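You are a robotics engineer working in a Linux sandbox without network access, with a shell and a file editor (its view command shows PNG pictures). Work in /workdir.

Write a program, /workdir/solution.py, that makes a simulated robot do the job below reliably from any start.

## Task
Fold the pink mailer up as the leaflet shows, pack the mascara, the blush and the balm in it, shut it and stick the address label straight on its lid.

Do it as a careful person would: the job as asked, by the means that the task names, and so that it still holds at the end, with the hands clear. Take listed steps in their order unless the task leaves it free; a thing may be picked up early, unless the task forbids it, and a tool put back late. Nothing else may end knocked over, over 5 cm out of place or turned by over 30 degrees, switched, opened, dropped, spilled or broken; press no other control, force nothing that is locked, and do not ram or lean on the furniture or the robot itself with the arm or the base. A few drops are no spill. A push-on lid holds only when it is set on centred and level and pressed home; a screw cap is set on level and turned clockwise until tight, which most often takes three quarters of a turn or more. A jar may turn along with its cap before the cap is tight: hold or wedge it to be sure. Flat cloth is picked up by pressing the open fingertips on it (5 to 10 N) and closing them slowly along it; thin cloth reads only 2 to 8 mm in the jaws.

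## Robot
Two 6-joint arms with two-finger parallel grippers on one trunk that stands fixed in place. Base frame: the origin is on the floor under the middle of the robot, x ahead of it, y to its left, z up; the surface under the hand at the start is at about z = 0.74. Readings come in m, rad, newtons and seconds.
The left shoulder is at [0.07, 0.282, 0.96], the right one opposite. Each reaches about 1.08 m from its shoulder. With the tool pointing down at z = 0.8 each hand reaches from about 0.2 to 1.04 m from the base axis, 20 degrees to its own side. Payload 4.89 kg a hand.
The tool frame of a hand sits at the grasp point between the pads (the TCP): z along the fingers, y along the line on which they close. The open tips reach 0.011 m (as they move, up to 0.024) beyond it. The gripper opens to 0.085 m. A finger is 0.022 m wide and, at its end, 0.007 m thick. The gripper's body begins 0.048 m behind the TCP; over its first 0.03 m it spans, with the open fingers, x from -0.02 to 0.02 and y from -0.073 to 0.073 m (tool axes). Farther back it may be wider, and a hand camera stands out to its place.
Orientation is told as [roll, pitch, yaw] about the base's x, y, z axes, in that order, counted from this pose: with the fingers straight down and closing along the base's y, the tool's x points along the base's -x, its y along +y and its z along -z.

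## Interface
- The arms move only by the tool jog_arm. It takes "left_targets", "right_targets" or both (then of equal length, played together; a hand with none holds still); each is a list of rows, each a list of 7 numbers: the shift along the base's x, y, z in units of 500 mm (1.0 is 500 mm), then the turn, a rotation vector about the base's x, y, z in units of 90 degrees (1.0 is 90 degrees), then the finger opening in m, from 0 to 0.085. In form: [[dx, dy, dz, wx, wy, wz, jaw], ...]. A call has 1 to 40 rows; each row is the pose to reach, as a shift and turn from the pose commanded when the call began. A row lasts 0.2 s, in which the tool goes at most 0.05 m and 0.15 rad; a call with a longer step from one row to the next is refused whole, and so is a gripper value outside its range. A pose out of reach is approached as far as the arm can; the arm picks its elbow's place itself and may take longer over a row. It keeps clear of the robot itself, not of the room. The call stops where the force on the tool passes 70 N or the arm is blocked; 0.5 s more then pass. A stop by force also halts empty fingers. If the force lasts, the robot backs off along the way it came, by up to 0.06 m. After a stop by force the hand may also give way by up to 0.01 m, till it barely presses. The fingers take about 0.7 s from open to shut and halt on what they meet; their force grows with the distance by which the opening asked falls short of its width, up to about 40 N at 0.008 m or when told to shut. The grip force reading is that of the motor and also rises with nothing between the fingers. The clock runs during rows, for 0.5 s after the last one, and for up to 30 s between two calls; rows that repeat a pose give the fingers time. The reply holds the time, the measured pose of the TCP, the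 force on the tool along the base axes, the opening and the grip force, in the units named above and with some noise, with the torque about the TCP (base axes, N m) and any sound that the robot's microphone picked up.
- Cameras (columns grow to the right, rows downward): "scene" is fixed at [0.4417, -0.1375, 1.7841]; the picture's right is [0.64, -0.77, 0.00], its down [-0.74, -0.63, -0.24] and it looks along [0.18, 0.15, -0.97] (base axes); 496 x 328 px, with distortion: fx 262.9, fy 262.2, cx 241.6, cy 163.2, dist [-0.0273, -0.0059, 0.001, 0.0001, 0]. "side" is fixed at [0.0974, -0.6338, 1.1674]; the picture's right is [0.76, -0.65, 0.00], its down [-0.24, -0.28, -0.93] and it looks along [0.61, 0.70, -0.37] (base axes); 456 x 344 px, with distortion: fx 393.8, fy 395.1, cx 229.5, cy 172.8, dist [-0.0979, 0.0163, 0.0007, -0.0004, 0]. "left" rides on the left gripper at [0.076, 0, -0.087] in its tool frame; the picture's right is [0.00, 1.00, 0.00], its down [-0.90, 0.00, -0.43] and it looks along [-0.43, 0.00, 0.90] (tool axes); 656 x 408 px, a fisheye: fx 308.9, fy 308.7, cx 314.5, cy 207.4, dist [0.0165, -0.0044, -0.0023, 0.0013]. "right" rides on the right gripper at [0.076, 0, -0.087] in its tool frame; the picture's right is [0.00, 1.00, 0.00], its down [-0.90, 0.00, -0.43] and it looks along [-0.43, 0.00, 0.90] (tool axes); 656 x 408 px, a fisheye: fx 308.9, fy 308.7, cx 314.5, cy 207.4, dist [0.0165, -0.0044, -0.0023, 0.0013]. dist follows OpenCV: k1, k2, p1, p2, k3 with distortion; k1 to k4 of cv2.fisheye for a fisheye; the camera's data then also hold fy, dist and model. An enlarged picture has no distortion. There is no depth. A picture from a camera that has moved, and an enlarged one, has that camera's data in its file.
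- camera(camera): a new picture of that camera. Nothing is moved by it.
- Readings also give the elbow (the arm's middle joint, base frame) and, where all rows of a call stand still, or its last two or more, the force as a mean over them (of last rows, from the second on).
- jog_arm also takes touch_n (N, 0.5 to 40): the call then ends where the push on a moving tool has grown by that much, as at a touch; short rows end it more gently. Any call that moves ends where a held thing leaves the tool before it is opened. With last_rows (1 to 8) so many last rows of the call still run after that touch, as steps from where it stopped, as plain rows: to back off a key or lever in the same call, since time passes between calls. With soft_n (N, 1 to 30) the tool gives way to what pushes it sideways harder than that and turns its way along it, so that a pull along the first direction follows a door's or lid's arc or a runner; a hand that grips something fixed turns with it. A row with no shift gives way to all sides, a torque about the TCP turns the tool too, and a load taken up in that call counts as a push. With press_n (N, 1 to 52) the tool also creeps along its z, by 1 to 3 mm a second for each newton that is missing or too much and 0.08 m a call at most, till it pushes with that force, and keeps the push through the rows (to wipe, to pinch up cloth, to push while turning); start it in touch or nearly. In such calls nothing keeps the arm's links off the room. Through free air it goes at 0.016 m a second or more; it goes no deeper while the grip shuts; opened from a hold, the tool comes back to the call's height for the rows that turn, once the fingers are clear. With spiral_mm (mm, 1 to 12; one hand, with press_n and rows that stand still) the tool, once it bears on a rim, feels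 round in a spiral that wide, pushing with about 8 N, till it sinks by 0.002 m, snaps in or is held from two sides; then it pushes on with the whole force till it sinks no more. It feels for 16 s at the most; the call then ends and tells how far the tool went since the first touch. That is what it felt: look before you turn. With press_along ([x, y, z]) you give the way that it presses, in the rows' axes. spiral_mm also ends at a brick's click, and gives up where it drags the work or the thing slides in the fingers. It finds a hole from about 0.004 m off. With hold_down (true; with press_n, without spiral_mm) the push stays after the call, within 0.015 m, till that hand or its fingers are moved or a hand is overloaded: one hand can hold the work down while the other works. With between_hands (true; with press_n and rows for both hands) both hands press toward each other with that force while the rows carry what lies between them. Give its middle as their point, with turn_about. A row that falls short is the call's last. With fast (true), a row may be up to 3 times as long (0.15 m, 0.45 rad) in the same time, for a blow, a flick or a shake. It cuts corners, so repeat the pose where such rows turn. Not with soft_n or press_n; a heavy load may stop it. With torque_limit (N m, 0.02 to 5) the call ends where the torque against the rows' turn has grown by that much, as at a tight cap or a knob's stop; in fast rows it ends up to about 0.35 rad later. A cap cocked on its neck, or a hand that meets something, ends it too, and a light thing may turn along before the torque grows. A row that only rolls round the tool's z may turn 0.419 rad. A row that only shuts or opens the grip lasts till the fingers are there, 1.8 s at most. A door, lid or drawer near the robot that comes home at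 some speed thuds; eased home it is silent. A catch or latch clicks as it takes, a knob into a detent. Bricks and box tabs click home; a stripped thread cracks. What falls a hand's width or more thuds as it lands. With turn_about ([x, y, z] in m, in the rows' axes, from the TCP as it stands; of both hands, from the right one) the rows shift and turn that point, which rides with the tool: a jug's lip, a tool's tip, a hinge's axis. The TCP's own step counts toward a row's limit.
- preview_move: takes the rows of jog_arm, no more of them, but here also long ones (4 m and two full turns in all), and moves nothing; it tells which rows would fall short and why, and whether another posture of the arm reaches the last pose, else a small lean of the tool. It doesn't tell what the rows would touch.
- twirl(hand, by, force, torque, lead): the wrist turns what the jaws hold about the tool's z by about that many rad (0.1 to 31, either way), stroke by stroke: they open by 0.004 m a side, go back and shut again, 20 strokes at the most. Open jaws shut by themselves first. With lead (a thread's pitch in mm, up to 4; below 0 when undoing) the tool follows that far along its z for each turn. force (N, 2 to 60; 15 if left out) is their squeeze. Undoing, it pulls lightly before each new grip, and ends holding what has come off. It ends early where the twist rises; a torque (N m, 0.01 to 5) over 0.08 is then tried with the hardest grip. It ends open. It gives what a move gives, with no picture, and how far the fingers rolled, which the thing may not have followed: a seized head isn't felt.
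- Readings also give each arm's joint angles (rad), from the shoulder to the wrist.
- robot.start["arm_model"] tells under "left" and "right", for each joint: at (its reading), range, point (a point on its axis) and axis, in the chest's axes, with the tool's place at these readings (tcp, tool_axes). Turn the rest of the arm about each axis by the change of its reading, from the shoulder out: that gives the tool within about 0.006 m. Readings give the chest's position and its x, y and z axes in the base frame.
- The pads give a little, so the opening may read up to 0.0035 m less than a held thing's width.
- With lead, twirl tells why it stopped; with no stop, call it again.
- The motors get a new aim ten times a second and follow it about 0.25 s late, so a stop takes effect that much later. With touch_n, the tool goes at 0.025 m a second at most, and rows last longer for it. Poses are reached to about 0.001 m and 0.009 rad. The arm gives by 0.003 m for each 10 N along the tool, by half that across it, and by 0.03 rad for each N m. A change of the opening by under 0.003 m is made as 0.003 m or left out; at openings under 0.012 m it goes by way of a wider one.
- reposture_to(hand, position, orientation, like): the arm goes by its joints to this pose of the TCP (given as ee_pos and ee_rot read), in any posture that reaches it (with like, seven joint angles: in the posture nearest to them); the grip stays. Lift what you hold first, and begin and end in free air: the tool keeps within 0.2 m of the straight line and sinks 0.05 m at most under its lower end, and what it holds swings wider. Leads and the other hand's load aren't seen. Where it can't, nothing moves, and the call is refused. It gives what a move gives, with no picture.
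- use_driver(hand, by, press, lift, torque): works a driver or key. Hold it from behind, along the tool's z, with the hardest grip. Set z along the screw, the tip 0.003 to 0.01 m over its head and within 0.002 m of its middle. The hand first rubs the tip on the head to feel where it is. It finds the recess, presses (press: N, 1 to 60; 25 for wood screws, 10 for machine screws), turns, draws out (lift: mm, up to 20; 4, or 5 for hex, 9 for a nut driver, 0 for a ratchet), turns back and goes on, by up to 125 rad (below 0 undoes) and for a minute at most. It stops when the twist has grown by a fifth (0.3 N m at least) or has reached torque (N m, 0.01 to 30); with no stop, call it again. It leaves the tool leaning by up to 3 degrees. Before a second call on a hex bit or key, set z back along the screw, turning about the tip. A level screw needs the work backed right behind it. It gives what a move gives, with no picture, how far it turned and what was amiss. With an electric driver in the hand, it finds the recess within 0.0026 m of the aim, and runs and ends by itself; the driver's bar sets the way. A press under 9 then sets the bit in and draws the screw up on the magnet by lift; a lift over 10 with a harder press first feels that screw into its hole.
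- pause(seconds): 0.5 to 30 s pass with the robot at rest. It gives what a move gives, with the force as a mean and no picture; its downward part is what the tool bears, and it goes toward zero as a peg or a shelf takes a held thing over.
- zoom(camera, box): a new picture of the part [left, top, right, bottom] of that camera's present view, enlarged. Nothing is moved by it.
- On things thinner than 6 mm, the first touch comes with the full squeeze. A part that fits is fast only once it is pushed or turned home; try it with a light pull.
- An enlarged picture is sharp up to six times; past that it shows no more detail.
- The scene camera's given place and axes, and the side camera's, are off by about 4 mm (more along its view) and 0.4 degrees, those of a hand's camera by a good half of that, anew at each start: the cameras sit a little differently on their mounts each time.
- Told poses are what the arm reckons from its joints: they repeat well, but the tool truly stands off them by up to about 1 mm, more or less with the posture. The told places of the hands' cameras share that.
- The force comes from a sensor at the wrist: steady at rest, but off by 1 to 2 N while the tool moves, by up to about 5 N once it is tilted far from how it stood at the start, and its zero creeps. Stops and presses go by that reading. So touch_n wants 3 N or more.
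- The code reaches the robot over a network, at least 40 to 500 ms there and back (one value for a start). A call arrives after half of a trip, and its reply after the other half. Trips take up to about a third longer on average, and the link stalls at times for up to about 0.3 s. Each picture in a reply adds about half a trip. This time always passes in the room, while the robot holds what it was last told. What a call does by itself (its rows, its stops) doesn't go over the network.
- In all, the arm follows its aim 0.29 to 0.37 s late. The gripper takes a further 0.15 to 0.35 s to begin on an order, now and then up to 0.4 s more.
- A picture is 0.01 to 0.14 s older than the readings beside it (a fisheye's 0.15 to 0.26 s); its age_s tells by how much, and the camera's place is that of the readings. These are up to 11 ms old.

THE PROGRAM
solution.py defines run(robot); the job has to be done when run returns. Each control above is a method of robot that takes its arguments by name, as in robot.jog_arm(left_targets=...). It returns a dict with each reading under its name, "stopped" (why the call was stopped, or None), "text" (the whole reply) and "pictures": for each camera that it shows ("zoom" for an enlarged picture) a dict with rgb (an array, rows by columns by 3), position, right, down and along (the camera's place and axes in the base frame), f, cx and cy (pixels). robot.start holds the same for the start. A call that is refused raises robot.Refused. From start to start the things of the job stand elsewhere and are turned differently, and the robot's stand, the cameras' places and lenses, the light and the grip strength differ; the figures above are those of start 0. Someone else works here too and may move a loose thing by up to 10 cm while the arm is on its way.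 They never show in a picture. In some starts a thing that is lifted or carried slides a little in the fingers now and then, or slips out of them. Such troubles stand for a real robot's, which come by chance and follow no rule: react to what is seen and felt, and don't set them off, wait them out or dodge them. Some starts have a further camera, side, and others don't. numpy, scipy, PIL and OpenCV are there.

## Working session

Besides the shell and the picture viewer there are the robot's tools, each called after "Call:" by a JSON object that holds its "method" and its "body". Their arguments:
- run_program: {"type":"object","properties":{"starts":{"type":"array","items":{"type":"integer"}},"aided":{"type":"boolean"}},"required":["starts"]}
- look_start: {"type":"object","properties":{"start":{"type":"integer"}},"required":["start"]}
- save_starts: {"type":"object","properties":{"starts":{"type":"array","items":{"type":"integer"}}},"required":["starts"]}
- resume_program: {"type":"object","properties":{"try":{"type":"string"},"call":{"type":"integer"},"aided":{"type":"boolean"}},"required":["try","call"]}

Start 0 reads:
t: 0.0
left_ee_pos: [0.6844, 0.3302, 1.0181]
left_ee_rot: [0.0, 0.0, 0.0]
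left_wrist_force: [0.0, 0.0, 0.0]
left_ft_torque: [0.0, 0.0, 0.0]
left_gripper_width: 0.0853
left_grasp_force: 0.1
left_joint angles: [-0.072, 0.33, 0.0, 1.503, 1.834, 1.571, -0.072]
left_elbow: [0.198, 0.4231, 1.3621]
right_ee_pos: [0.6183, -0.1295, 1.0424]
right_ee_rot: [0.0, 0.0, 0.002]
right_wrist_force: [0.0, 0.0, 0.0]
right_ft_torque: [0.0, 0.0, 0.0]
right_gripper_width: 0.0853
right_grasp_force: 0.0
right_joint angles: [0.265, 0.314, 0.0, 1.461, 1.775, 1.571, 0.265]
right_elbow: [0.1849, -0.3788, 1.3641]
chest position: [-0.0002, -0.0, 0.9601]
chest axes: [[1.0, 0.0, 0.0], [0.0, 1.0, 0.0], [0.0, 0.0, 1.0]]
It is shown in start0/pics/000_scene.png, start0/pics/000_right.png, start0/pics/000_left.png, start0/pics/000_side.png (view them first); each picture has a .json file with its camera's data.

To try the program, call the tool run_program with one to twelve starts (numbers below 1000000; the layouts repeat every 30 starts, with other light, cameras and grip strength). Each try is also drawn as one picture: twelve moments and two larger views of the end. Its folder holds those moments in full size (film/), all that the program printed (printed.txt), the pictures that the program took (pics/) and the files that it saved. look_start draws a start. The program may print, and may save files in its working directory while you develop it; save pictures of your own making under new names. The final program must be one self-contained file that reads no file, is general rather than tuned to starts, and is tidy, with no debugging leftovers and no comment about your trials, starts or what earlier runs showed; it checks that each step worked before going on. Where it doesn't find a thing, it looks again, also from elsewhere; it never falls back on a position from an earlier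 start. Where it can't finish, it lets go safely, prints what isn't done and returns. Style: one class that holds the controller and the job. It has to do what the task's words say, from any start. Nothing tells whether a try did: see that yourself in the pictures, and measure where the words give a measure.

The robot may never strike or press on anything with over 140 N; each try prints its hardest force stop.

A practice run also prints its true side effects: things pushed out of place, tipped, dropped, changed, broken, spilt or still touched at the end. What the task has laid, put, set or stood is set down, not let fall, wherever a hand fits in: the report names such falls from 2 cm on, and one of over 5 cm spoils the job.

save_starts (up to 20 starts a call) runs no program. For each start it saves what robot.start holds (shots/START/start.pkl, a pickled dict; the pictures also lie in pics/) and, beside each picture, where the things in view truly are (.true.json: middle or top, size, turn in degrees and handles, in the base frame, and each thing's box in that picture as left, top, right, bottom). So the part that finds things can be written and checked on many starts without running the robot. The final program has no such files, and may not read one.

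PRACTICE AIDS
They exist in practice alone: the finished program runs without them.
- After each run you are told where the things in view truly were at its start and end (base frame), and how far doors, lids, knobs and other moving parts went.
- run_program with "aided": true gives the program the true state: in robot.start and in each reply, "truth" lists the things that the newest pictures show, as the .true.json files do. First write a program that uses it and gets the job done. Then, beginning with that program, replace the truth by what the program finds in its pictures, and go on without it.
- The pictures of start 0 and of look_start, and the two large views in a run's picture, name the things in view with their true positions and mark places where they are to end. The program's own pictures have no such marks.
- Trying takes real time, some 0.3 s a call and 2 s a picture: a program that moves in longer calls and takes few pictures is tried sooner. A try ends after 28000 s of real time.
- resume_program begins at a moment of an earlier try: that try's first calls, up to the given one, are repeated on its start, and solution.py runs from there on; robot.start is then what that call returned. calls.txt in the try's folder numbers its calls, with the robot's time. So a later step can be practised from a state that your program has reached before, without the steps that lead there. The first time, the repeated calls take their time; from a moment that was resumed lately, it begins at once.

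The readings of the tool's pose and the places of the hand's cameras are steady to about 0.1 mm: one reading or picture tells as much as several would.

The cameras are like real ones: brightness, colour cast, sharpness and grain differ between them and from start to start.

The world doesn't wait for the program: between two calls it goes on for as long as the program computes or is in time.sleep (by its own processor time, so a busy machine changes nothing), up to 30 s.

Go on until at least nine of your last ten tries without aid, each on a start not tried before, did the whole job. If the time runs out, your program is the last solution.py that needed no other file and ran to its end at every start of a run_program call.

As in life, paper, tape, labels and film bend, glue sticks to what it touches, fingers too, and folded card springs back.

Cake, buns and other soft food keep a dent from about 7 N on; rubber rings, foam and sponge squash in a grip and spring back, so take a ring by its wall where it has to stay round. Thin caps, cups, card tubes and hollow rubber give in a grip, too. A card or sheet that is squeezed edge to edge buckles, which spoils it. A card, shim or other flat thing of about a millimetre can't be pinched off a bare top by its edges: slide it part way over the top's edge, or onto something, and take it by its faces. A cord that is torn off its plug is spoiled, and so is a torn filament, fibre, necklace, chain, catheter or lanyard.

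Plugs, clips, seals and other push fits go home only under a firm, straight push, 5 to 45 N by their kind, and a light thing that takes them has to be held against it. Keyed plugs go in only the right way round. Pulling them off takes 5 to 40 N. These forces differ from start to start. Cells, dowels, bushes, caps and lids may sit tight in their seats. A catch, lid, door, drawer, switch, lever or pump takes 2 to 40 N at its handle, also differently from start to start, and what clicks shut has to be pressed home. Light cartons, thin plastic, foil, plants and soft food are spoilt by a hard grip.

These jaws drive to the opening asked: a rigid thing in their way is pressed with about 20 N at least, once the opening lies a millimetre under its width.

```bash
cd /workdir; ls -laR . | head -50; cat start0/pics/*.json; nproc; free -g; python3 -V; python3 -c "import cv2, scipy, numpy; print(cv2.__version__, scipy.__version__, numpy.__version__)"
```

```text
.:
total 16
drwxr-xr-x  4 agent agent 4096 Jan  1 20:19 .
drwxr-xr-x 22 root  root  4096 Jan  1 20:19 ..
drwxr-xr-x  2 agent agent 4096 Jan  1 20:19 pics
drwxr-xr-x  3 agent agent 4096 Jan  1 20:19 start0

./pics:
total 8
drwxr-xr-x 2 agent agent 4096 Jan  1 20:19 .
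drwxr-xr-x 4 agent agent 4096 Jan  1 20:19 ..

./start0:
total 12
drwxr-xr-x 3 agent agent 4096 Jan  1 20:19 .
drwxr-xr-x 4 agent agent 4096 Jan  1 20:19 ..
drwxr-xr-x 2 agent agent 4096 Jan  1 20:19 pics

./start0/pics:
total 1220
drwxr-xr-x 2 agent agent   4096 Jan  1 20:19 .
drwxr-xr-x 3 agent agent   4096 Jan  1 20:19 ..
-rw-r--r-- 1 agent agent    268 Jan  1  1970 000_left.json
-rw-r--r-- 1 agent agent 341658 Jan  1  1970 000_left.png
-rw-r--r-- 1 agent agent    274 Jan  1  1970 000_right.json
-rw-r--r-- 1 agent agent 368149 Jan  1  1970 000_right.png
-rw-r--r-- 1 agent agent    277 Jan  1  1970 000_scene.json
-rw-r--r-- 1 agent agent 286345 Jan  1  1970 000_scene.png
-rw-r--r-- 1 agent agent    278 Jan  1  1970 000_side.json
-rw-r--r-- 1 agent agent 224629 Jan  1  1970 000_side.png
{"position": [0.6086, 0.3302, 1.1055], "right": [-0.0008, 1.0, -0.0004], "down": [0.902, 0.0008, 0.4318], "along": [0.4318, 0.0, -0.902], "f": 308.9, "cx": 314.5, "cy": 207.4, "fy": 308.7, "dist": [0.0165, -0.0044, -0.0023, 0.0013], "model": "fisheye", "age_s": 0.211}{"position": [0.5405, -0.1298, 1.1296], "right": [-0.001, 1.0, -0.0009], "down": [0.9022, 0.0013, 0.4314], "along": [0.4314, -0.0003, -0.9022], "f": 308.9, "cx": 314.5, "cy": 207.4, "fy": 308.7, "dist": [0.0165, -0.0044, -0.0023, 0.0013], "model": "fisheye", "age_s": 0.212}{"position": [0.4417, -0.1375, 1.7841], "right": [0.6438, -0.7652, 0.0], "down": [-0.7435, -0.6255, -0.2368], "along": [0.1812, 0.1524, -0.9716], "f": 262.9, "cx": 241.6, "cy": 163.2, "fy": 262.2, "dist": [-0.0273, -0.0059, 0.001, 0.0001, 0], "model": "radial", "age_s": 0.074}{"position": [0.0974, -0.6338, 1.1674], "right": [0.7557, -0.6549, 0.0], "down": [-0.2419, -0.2792, -0.9293], "along": [0.6086, 0.7022, -0.3694], "f": 393.8, "cx": 229.5, "cy": 172.8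, "fy": 395.1, "dist": [-0.0979, 0.0163, 0.0007, -0.0004, 0], "model": "radial", "age_s": 0.069}2
               total        used        free      shared  buff/cache   available
Mem:               3           0           3           0           0           3
Swap:              0           0           0
Python 3.13.15
4.12.0 1.16.1 2.3.5
```

View /workdir/start0/pics/000_scene.png

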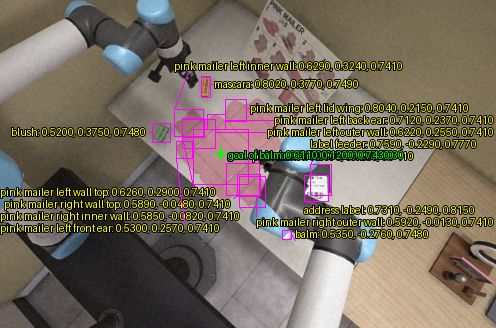

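View /workdir/start0/pics/000_right.png

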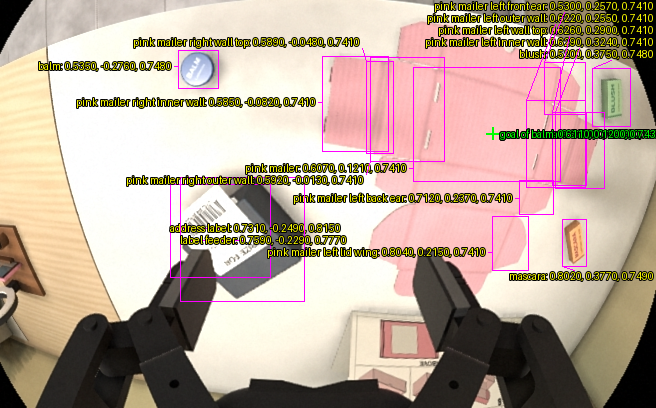

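View /workdir/start0/pics/000_left.png

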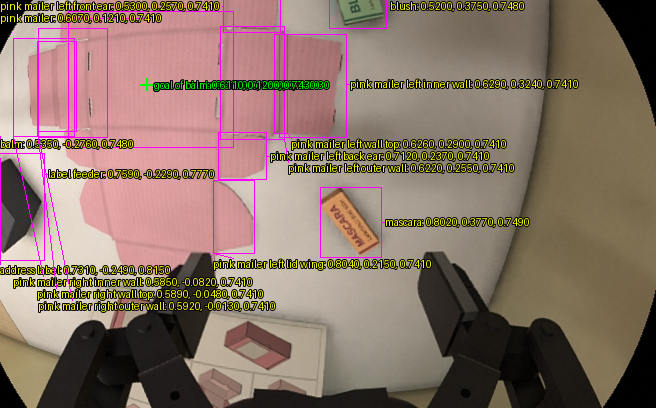

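View /workdir/start0/pics/000_side.png

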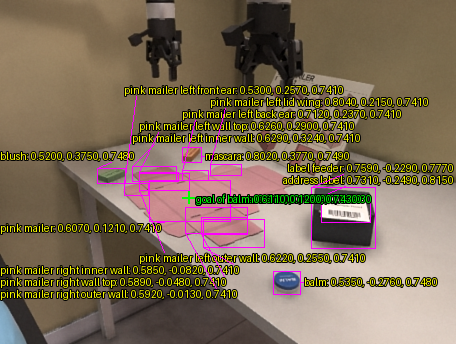

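Call:
{"method": "save_starts", "body": {"starts": [0,1,2,3,4,5,6,7,8,9,10,11,12,13,14,15,16,17,18,19]}}

```text
shots/0: start.pkl, pics/000_scene.true.json, pics/000_right.true.json, pics/000_left.true.json, pics/000_side.true.json
shots/1: start.pkl, pics/000_scene.true.json, pics/000_right.true.json, pics/000_left.true.json, pics/000_side.true.json
shots/2: start.pkl, pics/000_scene.true.json, pics/000_right.true.json, pics/000_left.true.json, pics/000_side.true.json
shots/3: start.pkl, pics/000_scene.true.json, pics/000_right.true.json, pics/000_left.true.json, pics/000_side.true.json
shots/4: start.pkl, pics/000_scene.true.json, pics/000_right.true.json, pics/000_left.true.json, pics/000_side.true.json
shots/5: start.pkl, pics/000_scene.true.json, pics/000_right.true.json, pics/000_left.true.json, pics/000_side.true.json
shots/6: start.pkl, pics/000_scene.true.json, pics/000_right.true.json, pics/000_left.true.json, pics/000_side.true.json
shots/7: start.pkl, pics/000_scene.true.json, pics/000_right.true.json, pics/000_left.true.json, pics/000_side.true.json
shots/8: start.pkl, pics/000_scene.true.json, pics/000_right.true.json, pics/000_left.true.json, pics/000_side.true.json
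shots/9: start.pkl, pics/000_scene.true.json, pics/000_right.true.json, pics/000_left.true.json, pics/000_side.true.json
shots/10: start.pkl, pics/000_scene.true.json, pics/000_right.true.json, pics/000_left.true.json, pics/000_side.true.json
shots/11: start.pkl, pics/000_scene.true.json, pics/000_right.true.json, pics/000_left.true.json, pics/000_side.true.json
shots/12: start.pkl, pics/000_scene.true.json, pics/000_right.true.json, pics/000_left.true.json, pics/000_side.true.json
shots/13: start.pkl, pics/000_scene.true.json, pics/000_right.true.json, pics/000_left.true.json, pics/000_side.true.json
shots/14: start.pkl, pics/000_scene.true.json, pics/000_right.true.json, pics/000_left.true.json, pics/000_side.true.json
shots/15: start.pkl, pics/000_scene.true.json, pics/000_right.true.json, pics/000_left.true.json, pics/000_side.true.json
shots/16: start.pkl, pics/000_scene.true.json, pics/000_right.true.json, pics/000_left.true.json, pics/000_side.true.json
shots/17: start.pkl, pics/000_scene.true.json, pics/000_right.true.json, pics/000_left.true.json, pics/000_side.true.json
shots/18: start.pkl, pics/000_scene.true.json, pics/000_right.true.json, pics/000_left.true.json, pics/000_side.true.json
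shots/19: start.pkl, pics/000_scene.true.json, pics/000_right.true.json, pics/000_left.true.json, pics/000_side.true.json
```

Call:
{"method": "save_starts", "body": {"starts": [20,21,22,23,24,25,26,27,28,29]}}

```text
shots/20: start.pkl, pics/000_scene.true.json, pics/000_right.true.json, pics/000_left.true.json, pics/000_side.true.json
shots/21: start.pkl, pics/000_scene.true.json, pics/000_right.true.json, pics/000_left.true.json, pics/000_side.true.json
shots/22: start.pkl, pics/000_scene.true.json, pics/000_right.true.json, pics/000_left.true.json, pics/000_side.true.json
shots/23: start.pkl, pics/000_scene.true.json, pics/000_right.true.json, pics/000_left.true.json, pics/000_side.true.json
shots/24: start.pkl, pics/000_scene.true.json, pics/000_right.true.json, pics/000_left.true.json, pics/000_side.true.json
shots/25: start.pkl, pics/000_scene.true.json, pics/000_right.true.json, pics/000_left.true.json, pics/000_side.true.json
shots/26: start.pkl, pics/000_scene.true.json, pics/000_right.true.json, pics/000_left.true.json, pics/000_side.true.json
shots/27: start.pkl, pics/000_scene.true.json, pics/000_right.true.json, pics/000_left.true.json, pics/000_side.true.json
shots/28: start.pkl, pics/000_scene.true.json, pics/000_right.true.json, pics/000_left.true.json, pics/000_side.true.json
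shots/29: start.pkl, pics/000_scene.true.json, pics/000_right.true.json, pics/000_left.true.json, pics/000_side.true.json
```

```bash
cd /workdir; ls shots/0 shots/0/pics; for c in scene right left side; do echo $c; cat shots/0/pics/000_$c.true.json; echo; done; python3 -c "
import pickle
d=pickle.load(open('shots/0/start.pkl','rb'))
for k,v in d.items():
    if k=='pictures':
        for c,p in v.items(): print(c,{a:(b.shape if a=='rgb' else b) for a,b in p.items()})
    else: print(k,repr(v))
"
```

```text
shots/0:
pics
start.pkl

shots/0/pics:
000_left.json
000_left.png
000_left.true.json
000_right.json
000_right.png
000_right.true.json
000_scene.json
000_scene.png
000_scene.true.json
000_side.json
000_side.png
000_side.true.json
scene
{"time_s": 0.0, "things": [{"name": "pink mailer", "centre": [0.607, 0.121, 0.741], "size": [0.206, 0.123, 0.003], "yaw": -96.0, "tilt": 0, "foot_top_z": [0.74, 0.743], "box": [193, 129, 248, 184]}, {"name": "mascara", "centre": [0.802, 0.377, 0.749], "size": [0.095, 0.032, 0.018], "yaw": -144.0, "tilt": 0, "foot_top_z": [0.74, 0.758], "box": [201, 76, 210, 97]}, {"name": "pink mailer inside", "top": [0.611, 0.12, 0.743], "size": [0.162, 0.096], "yaw": -96.0}, {"name": "blush", "centre": [0.52, 0.375, 0.748], "size": [0.066, 0.044, 0.017], "yaw": -165.0, "tilt": 0, "foot_top_z": [0.74, 0.757], "box": [152, 123, 170, 142]}, {"name": "balm", "centre": [0.535, -0.276, 0.748], "size": [0.044, 0.044, 0.016], "yaw": 145.0, "tilt": 0, "foot_top_z": [0.74, 0.756], "box": [282, 230, 291, 239]}, {"name": "address label", "centre": [0.731, -0.249, 0.815], "size": [0.091, 0.096, 0.0], "yaw": -53.0, "tilt": 0, "foot_top_z": [0.814, 0.816], "box": [304, 175, 328, 201]}, {"name": "pink mailer left inner wall", "centre": [0.629, 0.324, 0.741], "handles":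 [[0.632, 0.347, 0.741]], "moves": "turns", "axis": [0.99, -0.11, 0.0], "pivot": [0.626, 0.293, 0.741], "now": 0.0, "shut_open": [90.0, 0.0], "box": [174, 109, 203, 136]}, {"name": "pink mailer left wall top", "centre": [0.626, 0.29, 0.741], "moves": "turns", "axis": [0.99, -0.11, 0.0], "pivot": [0.625, 0.286, 0.741], "now": 0.0, "shut_open": [90.0, 0.0], "box": [182, 118, 204, 137]}, {"name": "pink mailer left back ear", "centre": [0.712, 0.237, 0.741], "handles": [[0.711, 0.26, 0.741]], "moves": "turns", "axis": [0.99, -0.11, 0.0], "pivot": [0.711, 0.21, 0.741], "now": 0.0, "shut_open": [90.0, 0.0], "box": [207, 114, 225, 129]}, {"name": "pink mailer left outer wall", "centre": [0.622, 0.255, 0.741], "moves": "turns", "axis": [0.99, -0.11, 0.0], "pivot": [0.618, 0.223, 0.741], "now": 0.0, "shut_open": [90.0, 0.0], "box": [182, 119, 215, 148]}, {"name": "pink mailer right inner wall", "centre": [0.585, -0.082, 0.741], "handles": [[0.582, -0.105, 0.741]], "moves": "turns", "axis": [-0.99, 0.11, 0.0], "pivot": [0.588, -0.051, 0.741], "now": 0.0, "shut_open": [90.0, 0.0], "box": [239, 176, 265, 207]}, {"name": "pink mailer right wall top", "centre": [0.589, -0.048, 0.741], "moves": "turns", "axis": [-0.99, 0.11, 0.0], "pivot": [0.589, -0.045, 0.741], "now": 0.0, "shut_open": [90.0, 0.0], "box": [237, 174, 260, 196]}, {"name": "label feeder", "centre": [0.759, -0.229, 0.777], "size": [0.12, 0.118, 0.075], "yaw": -53.0, "tilt": 0, "foot_top_z": [0.74, 0.815], "box": [310, 164, 331, 195]}, {"name": "pink mailer left lid wing", "centre": [0.804, 0.215, 0.741], "handles": [[0.819, 0.236, 0.741]], "moves": "turns", "axis": [0.99, -0.11, 0.0], "pivot": [0.799, 0.192, 0.741], "now": 0.0, "shut_open": [90.0, 0.0], "box": [225, 99, 246, 121]}, {"name": "pink mailer right outer wall",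 "centre": [0.592, -0.013, 0.741], "moves": "turns", "axis": [-0.99, 0.11, 0.0], "pivot": [0.596, 0.018, 0.741], "now": 0.0, "shut_open": [90.0, 0.0], "box": [226, 163, 259, 195]}, {"name": "pink mailer left front ear", "centre": [0.53, 0.257, 0.741], "handles": [[0.536, 0.279, 0.741]], "moves": "turns", "axis": [0.99, -0.11, 0.0], "pivot": [0.525, 0.23, 0.741], "now": -0.0, "shut_open": [90.0, 0.0], "box": [176, 141, 192, 158]}]}
right
{"time_s": 0.0, "things": [{"name": "pink mailer", "centre": [0.607, 0.121, 0.741], "size": [0.206, 0.123, 0.003], "yaw": -96.0, "tilt": 0, "foot_top_z": [0.74, 0.743], "box": [413, 67, 560, 181]}, {"name": "mascara", "centre": [0.802, 0.377, 0.749], "size": [0.095, 0.032, 0.018], "yaw": -144.0, "tilt": 0, "foot_top_z": [0.74, 0.758], "box": [562, 219, 586, 266]}, {"name": "pink mailer inside", "top": [0.611, 0.12, 0.743], "size": [0.162, 0.096], "yaw": -96.0}, {"name": "blush", "centre": [0.52, 0.375, 0.748], "size": [0.066, 0.044, 0.017], "yaw": -165.0, "tilt": 0, "foot_top_z": [0.74, 0.757], "box": [592, 68, 630, 126]}, {"name": "balm", "centre": [0.535, -0.276, 0.748], "size": [0.044, 0.044, 0.016], "yaw": 145.0, "tilt": 0, "foot_top_z": [0.74, 0.756], "box": [178, 50, 218, 88]}, {"name": "address label", "centre": [0.731, -0.249, 0.815], "size": [0.091, 0.096, 0.0], "yaw": -53.0, "tilt": 0, "foot_top_z": [0.814, 0.816], "box": [170, 184, 270, 277]}, {"name": "pink mailer left inner wall", "centre": [0.629, 0.324, 0.741], "handles": [[0.632, 0.347, 0.741]], "moves": "turns", "axis": [0.99, -0.11, 0.0], "pivot": [0.626, 0.293, 0.741], "now": 0.0, "shut_open": [90.0, 0.0], "box": [555, 112, 604, 188]}, {"name": "pink mailer left wall top", "centre": [0.626, 0.29, 0.741], "moves": "turns", "axis": [0.99, -0.11, 0.0], "pivot": [0.625, 0.286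, 0.741], "now": 0.0, "shut_open": [90.0, 0.0], "box": [552, 112, 586, 185]}, {"name": "pink mailer left back ear", "centre": [0.712, 0.237, 0.741], "handles": [[0.711, 0.26, 0.741]], "moves": "turns", "axis": [0.99, -0.11, 0.0], "pivot": [0.711, 0.21, 0.741], "now": 0.0, "shut_open": [90.0, 0.0], "box": [519, 180, 553, 214]}, {"name": "pink mailer left outer wall", "centre": [0.622, 0.255, 0.741], "moves": "turns", "axis": [0.99, -0.11, 0.0], "pivot": [0.618, 0.223, 0.741], "now": 0.0, "shut_open": [90.0, 0.0], "box": [526, 100, 585, 187]}, {"name": "pink mailer right inner wall", "centre": [0.585, -0.082, 0.741], "handles": [[0.582, -0.105, 0.741]], "moves": "turns", "axis": [-0.99, 0.11, 0.0], "pivot": [0.588, -0.051, 0.741], "now": 0.0, "shut_open": [90.0, 0.0], "box": [322, 56, 388, 151]}, {"name": "pink mailer right wall top", "centre": [0.589, -0.048, 0.741], "moves": "turns", "axis": [-0.99, 0.11, 0.0], "pivot": [0.589, -0.045, 0.741], "now": 0.0, "shut_open": [90.0, 0.0], "box": [366, 61, 393, 153]}, {"name": "label feeder", "centre": [0.759, -0.229, 0.777], "size": [0.12, 0.118, 0.075], "yaw": -53.0, "tilt": 0, "foot_top_z": [0.74, 0.815], "box": [180, 177, 304, 301]}, {"name": "pink mailer left lid wing", "centre": [0.804, 0.215, 0.741], "handles": [[0.819, 0.236, 0.741]], "moves": "turns", "axis": [0.99, -0.11, 0.0], "pivot": [0.799, 0.192, 0.741], "now": 0.0, "shut_open": [90.0, 0.0], "box": [492, 216, 528, 270]}, {"name": "pink mailer right outer wall", "centre": [0.592, -0.013, 0.741], "moves": "turns", "axis": [-0.99, 0.11, 0.0], "pivot": [0.596, 0.018, 0.741], "now": 0.0, "shut_open": [90.0, 0.0], "box": [370, 57, 444, 161]}, {"name": "pink mailer left front ear", "centre": [0.53, 0.257, 0.741], "handles": [[0.536, 0.279, 0.741]], "moves": "turns", "axis":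 [0.99, -0.11, 0.0], "pivot": [0.525, 0.23, 0.741], "now": -0.0, "shut_open": [90.0, 0.0], "box": [544, 62, 585, 114]}]}
left
{"time_s": 0.0, "things": [{"name": "pink mailer", "centre": [0.607, 0.121, 0.741], "size": [0.206, 0.123, 0.003], "yaw": -96.0, "tilt": 0, "foot_top_z": [0.74, 0.743], "box": [68, 11, 233, 147]}, {"name": "mascara", "centre": [0.802, 0.377, 0.749], "size": [0.095, 0.032, 0.018], "yaw": -144.0, "tilt": 0, "foot_top_z": [0.74, 0.758], "box": [320, 187, 381, 257]}, {"name": "pink mailer inside", "top": [0.611, 0.12, 0.743], "size": [0.162, 0.096], "yaw": -96.0}, {"name": "blush", "centre": [0.52, 0.375, 0.748], "size": [0.066, 0.044, 0.017], "yaw": -165.0, "tilt": 0, "foot_top_z": [0.74, 0.757], "box": [329, -39, 386, 28]}, {"name": "balm", "centre": [0.535, -0.276, 0.748], "size": [0.044, 0.044, 0.016], "yaw": 145.0, "tilt": 0, "foot_top_z": [0.74, 0.756], "box": [-30, 65, -9, 101]}, {"name": "address label", "centre": [0.731, -0.249, 0.815], "size": [0.091, 0.096, 0.0], "yaw": -53.0, "tilt": 0, "foot_top_z": [0.814, 0.816], "box": [-36, 158, 0, 234]}, {"name": "pink mailer left inner wall", "centre": [0.629, 0.324, 0.741], "handles": [[0.632, 0.347, 0.741]], "moves": "turns", "axis": [0.99, -0.11, 0.0], "pivot": [0.626, 0.293, 0.741], "now": 0.0, "shut_open": [90.0, 0.0], "box": [279, 34, 346, 137]}, {"name": "pink mailer left wall top", "centre": [0.626, 0.29, 0.741], "moves": "turns", "axis": [0.99, -0.11, 0.0], "pivot": [0.625, 0.286, 0.741], "now": 0.0, "shut_open": [90.0, 0.0], "box": [274, 34, 287, 133]}, {"name": "pink mailer left back ear", "centre": [0.712, 0.237, 0.741], "handles": [[0.711, 0.26, 0.741]], "moves": "turns", "axis": [0.99, -0.11, 0.0], "pivot": [0.711, 0.21, 0.741], "now": 0.0, "shut_open": [90.0, 0.0], "box": [218, 132, 266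, 179]}, {"name": "pink mailer left outer wall", "centre": [0.622, 0.255, 0.741], "moves": "turns", "axis": [0.99, -0.11, 0.0], "pivot": [0.618, 0.223, 0.741], "now": 0.0, "shut_open": [90.0, 0.0], "box": [220, 26, 284, 139]}, {"name": "pink mailer right inner wall", "centre": [0.585, -0.082, 0.741], "handles": [[0.582, -0.105, 0.741]], "moves": "turns", "axis": [-0.99, 0.11, 0.0], "pivot": [0.588, -0.051, 0.741], "now": 0.0, "shut_open": [90.0, 0.0], "box": [13, 38, 74, 136]}, {"name": "pink mailer right wall top", "centre": [0.589, -0.048, 0.741], "moves": "turns", "axis": [-0.99, 0.11, 0.0], "pivot": [0.589, -0.045, 0.741], "now": 0.0, "shut_open": [90.0, 0.0], "box": [37, 41, 76, 131]}, {"name": "label feeder", "centre": [0.759, -0.229, 0.777], "size": [0.12, 0.118, 0.075], "yaw": -53.0, "tilt": 0, "foot_top_z": [0.74, 0.815], "box": [-29, 153, 44, 260]}, {"name": "pink mailer left lid wing", "centre": [0.804, 0.215, 0.741], "handles": [[0.819, 0.236, 0.741]], "moves": "turns", "axis": [0.99, -0.11, 0.0], "pivot": [0.799, 0.192, 0.741], "now": 0.0, "shut_open": [90.0, 0.0], "box": [213, 180, 254, 253]}, {"name": "pink mailer right outer wall", "centre": [0.592, -0.013, 0.741], "moves": "turns", "axis": [-0.99, 0.11, 0.0], "pivot": [0.596, 0.018, 0.741], "now": 0.0, "shut_open": [90.0, 0.0], "box": [38, 28, 107, 137]}, {"name": "pink mailer left front ear", "centre": [0.53, 0.257, 0.741], "handles": [[0.536, 0.279, 0.741]], "moves": "turns", "axis": [0.99, -0.11, 0.0], "pivot": [0.525, 0.23, 0.741], "now": -0.0, "shut_open": [90.0, 0.0], "box": [223, -24, 280, 32]}]}
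side
{"time_s": 0.0, "things": [{"name": "pink mailer", "centre": [0.607, 0.121, 0.741], "size": [0.206, 0.123, 0.003], "yaw": -96.0, "tilt": 0, "foot_top_z": [0.74, 0.743], "box": [149, 180, 230, 221]}, {"name": "mascara", "centre": [0.802, 0.377, 0.749], "size": [0.095, 0.032, 0.018], "yaw": -144.0, "tilt": 0, "foot_top_z": [0.74, 0.758], "box": [182, 147, 201, 162]}, {"name": "pink mailer inside", "top": [0.611, 0.12, 0.743], "size": [0.162, 0.096], "yaw": -96.0}, {"name": "blush", "centre": [0.52, 0.375, 0.748], "size": [0.066, 0.044, 0.017], "yaw": -165.0, "tilt": 0, "foot_top_z": [0.74, 0.757], "box": [97, 168, 125, 183]}, {"name": "balm", "centre": [0.535, -0.276, 0.748], "size": [0.044, 0.044, 0.016], "yaw": 145.0, "tilt": 0, "foot_top_z": [0.74, 0.756], "box": [273, 271, 300, 294]}, {"name": "address label", "centre": [0.731, -0.249, 0.815], "size": [0.091, 0.096, 0.0], "yaw": -53.0, "tilt": 0, "foot_top_z": [0.814, 0.816], "box": [321, 196, 370, 222]}, {"name": "pink mailer left inner wall", "centre": [0.629, 0.324, 0.741], "handles": [[0.632, 0.347, 0.741]], "moves": "turns", "axis": [0.99, -0.11, 0.0], "pivot": [0.626, 0.293, 0.741], "now": 0.0, "shut_open": [90.0, 0.0], "box": [132, 166, 176, 181]}, {"name": "pink mailer left wall top", "centre": [0.626, 0.29, 0.741], "moves": "turns", "axis": [0.99, -0.11, 0.0], "pivot": [0.625, 0.286, 0.741], "now": 0.0, "shut_open": [90.0, 0.0], "box": [139, 172, 178, 181]}, {"name": "pink mailer left back ear", "centre": [0.712, 0.237, 0.741], "handles": [[0.711, 0.26, 0.741]], "moves": "turns", "axis": [0.99, -0.11, 0.0], "pivot": [0.711, 0.21, 0.741], "now": 0.0, "shut_open": [90.0, 0.0], "box": [182, 170, 208, 180]}, {"name": "pink mailer left outer wall", "centre": [0.622, 0.255, 0.741], "moves": "turns", "axis": [0.99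, -0.11, 0.0], "pivot": [0.618, 0.223, 0.741], "now": 0.0, "shut_open": [90.0, 0.0], "box": [139, 173, 189, 190]}, {"name": "pink mailer right inner wall", "centre": [0.585, -0.082, 0.741], "handles": [[0.582, -0.105, 0.741]], "moves": "turns", "axis": [-0.99, 0.11, 0.0], "pivot": [0.588, -0.051, 0.741], "now": 0.0, "shut_open": [90.0, 0.0], "box": [203, 219, 264, 247]}, {"name": "pink mailer right wall top", "centre": [0.589, -0.048, 0.741], "moves": "turns", "axis": [-0.99, 0.11, 0.0], "pivot": [0.589, -0.045, 0.741], "now": 0.0, "shut_open": [90.0, 0.0], "box": [201, 217, 247, 234]}, {"name": "label feeder", "centre": [0.759, -0.229, 0.777], "size": [0.12, 0.118, 0.075], "yaw": -53.0, "tilt": 0, "foot_top_z": [0.74, 0.815], "box": [311, 187, 375, 248]}, {"name": "pink mailer left lid wing", "centre": [0.804, 0.215, 0.741], "handles": [[0.819, 0.236, 0.741]], "moves": "turns", "axis": [0.99, -0.11, 0.0], "pivot": [0.799, 0.192, 0.741], "now": 0.0, "shut_open": [90.0, 0.0], "box": [210, 164, 241, 175]}, {"name": "pink mailer right outer wall", "centre": [0.592, -0.013, 0.741], "moves": "turns", "axis": [-0.99, 0.11, 0.0], "pivot": [0.596, 0.018, 0.741], "now": 0.0, "shut_open": [90.0, 0.0], "box": [185, 207, 247, 233]}, {"name": "pink mailer left front ear", "centre": [0.53, 0.257, 0.741], "handles": [[0.536, 0.279, 0.741]], "moves": "turns", "axis": [0.99, -0.11, 0.0], "pivot": [0.525, 0.23, 0.741], "now": -0.0, "shut_open": [90.0, 0.0], "box": [124, 183, 148, 195]}]}
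stopped None
text 't: 0.0\nleft_ee_pos: [0.6844, 0.3302, 1.0181]\nleft_ee_rot: [0.0, 0.0, 0.0]\nleft_wrist_force: [0.0, 0.0, 0.0]\nleft_ft_torque: [0.0, 0.0, 0.0]\nleft_gripper_width: 0.0853\nleft_grasp_force: 0.1\nleft_joint angles: [-0.072, 0.33, 0.0, 1.503, 1.834, 1.571, -0.072]\nleft_elbow: [0.198, 0.4231, 1.3621]\nright_ee_pos: [0.6183, -0.1295, 1.0424]\nright_ee_rot: [0.0, 0.0, 0.002]\nright_wrist_force: [0.0, 0.0, 0.0]\nright_ft_torque: [0.0, 0.0, 0.0]\nright_gripper_width: 0.0853\nright_grasp_force: 0.0\nright_joint angles: [0.265, 0.314, 0.0, 1.461, 1.775, 1.571, 0.265]\nright_elbow: [0.1849, -0.3788, 1.3641]\nchest position: [-0.0002, -0.0, 0.9601]\nchest axes: [[1.0, 0.0, 0.0], [0.0, 1.0, 0.0], [0.0, 0.0, 1.0]]'
t 0.0
left_ee_pos [0.6844, 0.3302, 1.0181]
left_ee_rot [0.0, 0.0, 0.0]
left_wrist_force [0.0, 0.0, 0.0]
left_ft_torque [0.0, 0.0, 0.0]
left_gripper_width 0.0853
left_grasp_force 0.1
left_joint angles [-0.072, 0.33, 0.0, 1.503, 1.834, 1.571, -0.072]
left_elbow [0.198, 0.4231, 1.3621]
right_ee_pos [0.6183, -0.1295, 1.0424]
right_ee_rot [0.0, 0.0, 0.002]
right_wrist_force [0.0, 0.0, 0.0]
right_ft_torque [0.0, 0.0, 0.0]
right_gripper_width 0.0853
right_grasp_force 0.0
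right_joint angles [0.265, 0.314, 0.0, 1.461, 1.775, 1.571, 0.265]
right_elbow [0.1849, -0.3788, 1.3641]
chest position [-0.0002, -0.0, 0.9601]
chest axes [[1.0, 0.0, 0.0], [0.0, 1.0, 0.0], [0.0, 0.0, 1.0]]
scene {'position': array([ 0.4417, -0.1375,  1.7841]), 'right': array([ 0.6438, -0.7652,  0.    ]), 'down': array([-0.7435, -0.6255, -0.2368]), 'along': array([ 0.1812,  0.1524, -0.9716]), 'f': 262.9, 'cx': 241.6, 'cy': 163.2, 'fy': 262.2, 'dist': array([-0.0273, -0.0059,  0.001 ,  0.0001,  0.    ]), 'model': 'radial', 'age_s': 0.074, 'rgb': (328, 496, 3)}
right {'position': array([ 0.5405, -0.1298,  1.1296]), 'right': array([-1.e-03,  1.e+00, -9.e-04]), 'down': array([0.9022, 0.0013, 0.4314]), 'along': array([ 4.314e-01, -3.000e-04, -9.022e-01]), 'f': 308.9, 'cx': 314.5, 'cy': 207.4, 'fy': 308.7, 'dist': array([ 0.0165, -0.0044, -0.0023,  0.0013]), 'model': 'fisheye', 'age_s': 0.212, 'rgb': (408, 656, 3)}
left {'position': array([0.6086, 0.3302, 1.1055]), 'right': array([-8.e-04,  1.e+00, -4.e-04]), 'down': array([9.020e-01, 8.000e-04, 4.318e-01]), 'along': array([ 0.4318,  0.    , -0.902 ]), 'f': 308.9, 'cx': 314.5, 'cy': 207.4, 'fy': 308.7, 'dist': array([ 0.0165, -0.0044, -0.0023,  0.0013]), 'model': 'fisheye', 'age_s': 0.211, 'rgb': (408, 656, 3)}
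side {'position': array([ 0.0974, -0.6338,  1.1674]), 'right': array([ 0.7557, -0.6549,  0.    ]), 'down': array([-0.2419, -0.2792, -0.9293]), 'along': array([ 0.6086,  0.7022, -0.3694]), 'f': 393.8, 'cx': 229.5, 'cy': 172.8, 'fy': 395.1, 'dist': array([-0.0979,  0.0163,  0.0007, -0.0004,  0.    ]), 'model': 'radial', 'age_s': 0.069, 'rgb': (344, 456, 3)}
arm_model {'left': {'at': [-0.07121, 0.33039, 0.0, 1.50325, 1.83364, 1.57045, -0.07069], 'range': [[-2.96706, 2.96706], [-1.65806, 1.95477], [0.0, 0.0], [0.03491, 2.86234], [-1.15192, 4.76475], [-2.96706, 2.96706], [-3.05433, 3.05433]], 'point': [[0.06, 0.42, 0.0], [0.0698, 0.2824, 0.0], [0.0698, 0.2824, 0.0], [0.1981, 0.4228, 0.402], [0.5756, 0.4498, 0.3001], [0.5847, 0.3231, 0.3001], [0.6844, 0.3302, 0.2001]], 'axis': [[0.0, 0.0, -1.0], [-0.0712, 0.9975, 0.0], [0.0, 0.0, 0.0], [-0.0712, 0.9975, 0.0], [0.0712, -0.9975, 0.0], [0.9975, 0.0712, -0.0001], [0.0, 0.0004, 1.0]], 'slides': [False, False, False, False, False, False, False], 'tcp': [0.6844, 0.3301, 0.0581], 'tool_axes': [[-1.0, -0.0006, 0.0], [-0.0006, 1.0, -0.0004], [0.0, -0.0004, -1.0]]}, 'right': {'at': [0.26564, 0.31398, 0.0, 1.46154, 1.775, 1.57149, 0.26477], 'range': [[-2.96706, 2.96706], [-1.65806, 1.95477], [0.0, 0.0], [0.03491, 2.86234], [-1.15192, 4.76475], [-2.96706, 2.96706], [-3.05433, 3.05433]], 'point': [[0.06, -0.42, 0.0], [0.0238, -0.2868, 0.0], [0.0238, -0.2868, 0.0], [0.1848, -0.3788, 0.4042], [0.5552, -0.278, 0.3246], [0.5218, -0.1554, 0.3246], [0.6183, -0.1293, 0.2245]], 'axis': [[0.0, 0.0, 1.0], [-0.2626, 0.9649, 0.0], [0.0, 0.0, 0.0], [-0.2626, 0.9649, 0.0], [0.2626, -0.9649, 0.0], [-0.9649, -0.2626, 0.0004], [-0.0002, -0.0008, -1.0]], 'slides': [False, False, False, False, False, False, False], 'tcp': [0.6182, -0.1294, 0.0825], 'tool_axes':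 [[-1.0, -0.0009, 0.0002], [-0.0009, 1.0, -0.0008], [-0.0002, -0.0008, -1.0]]}}
```

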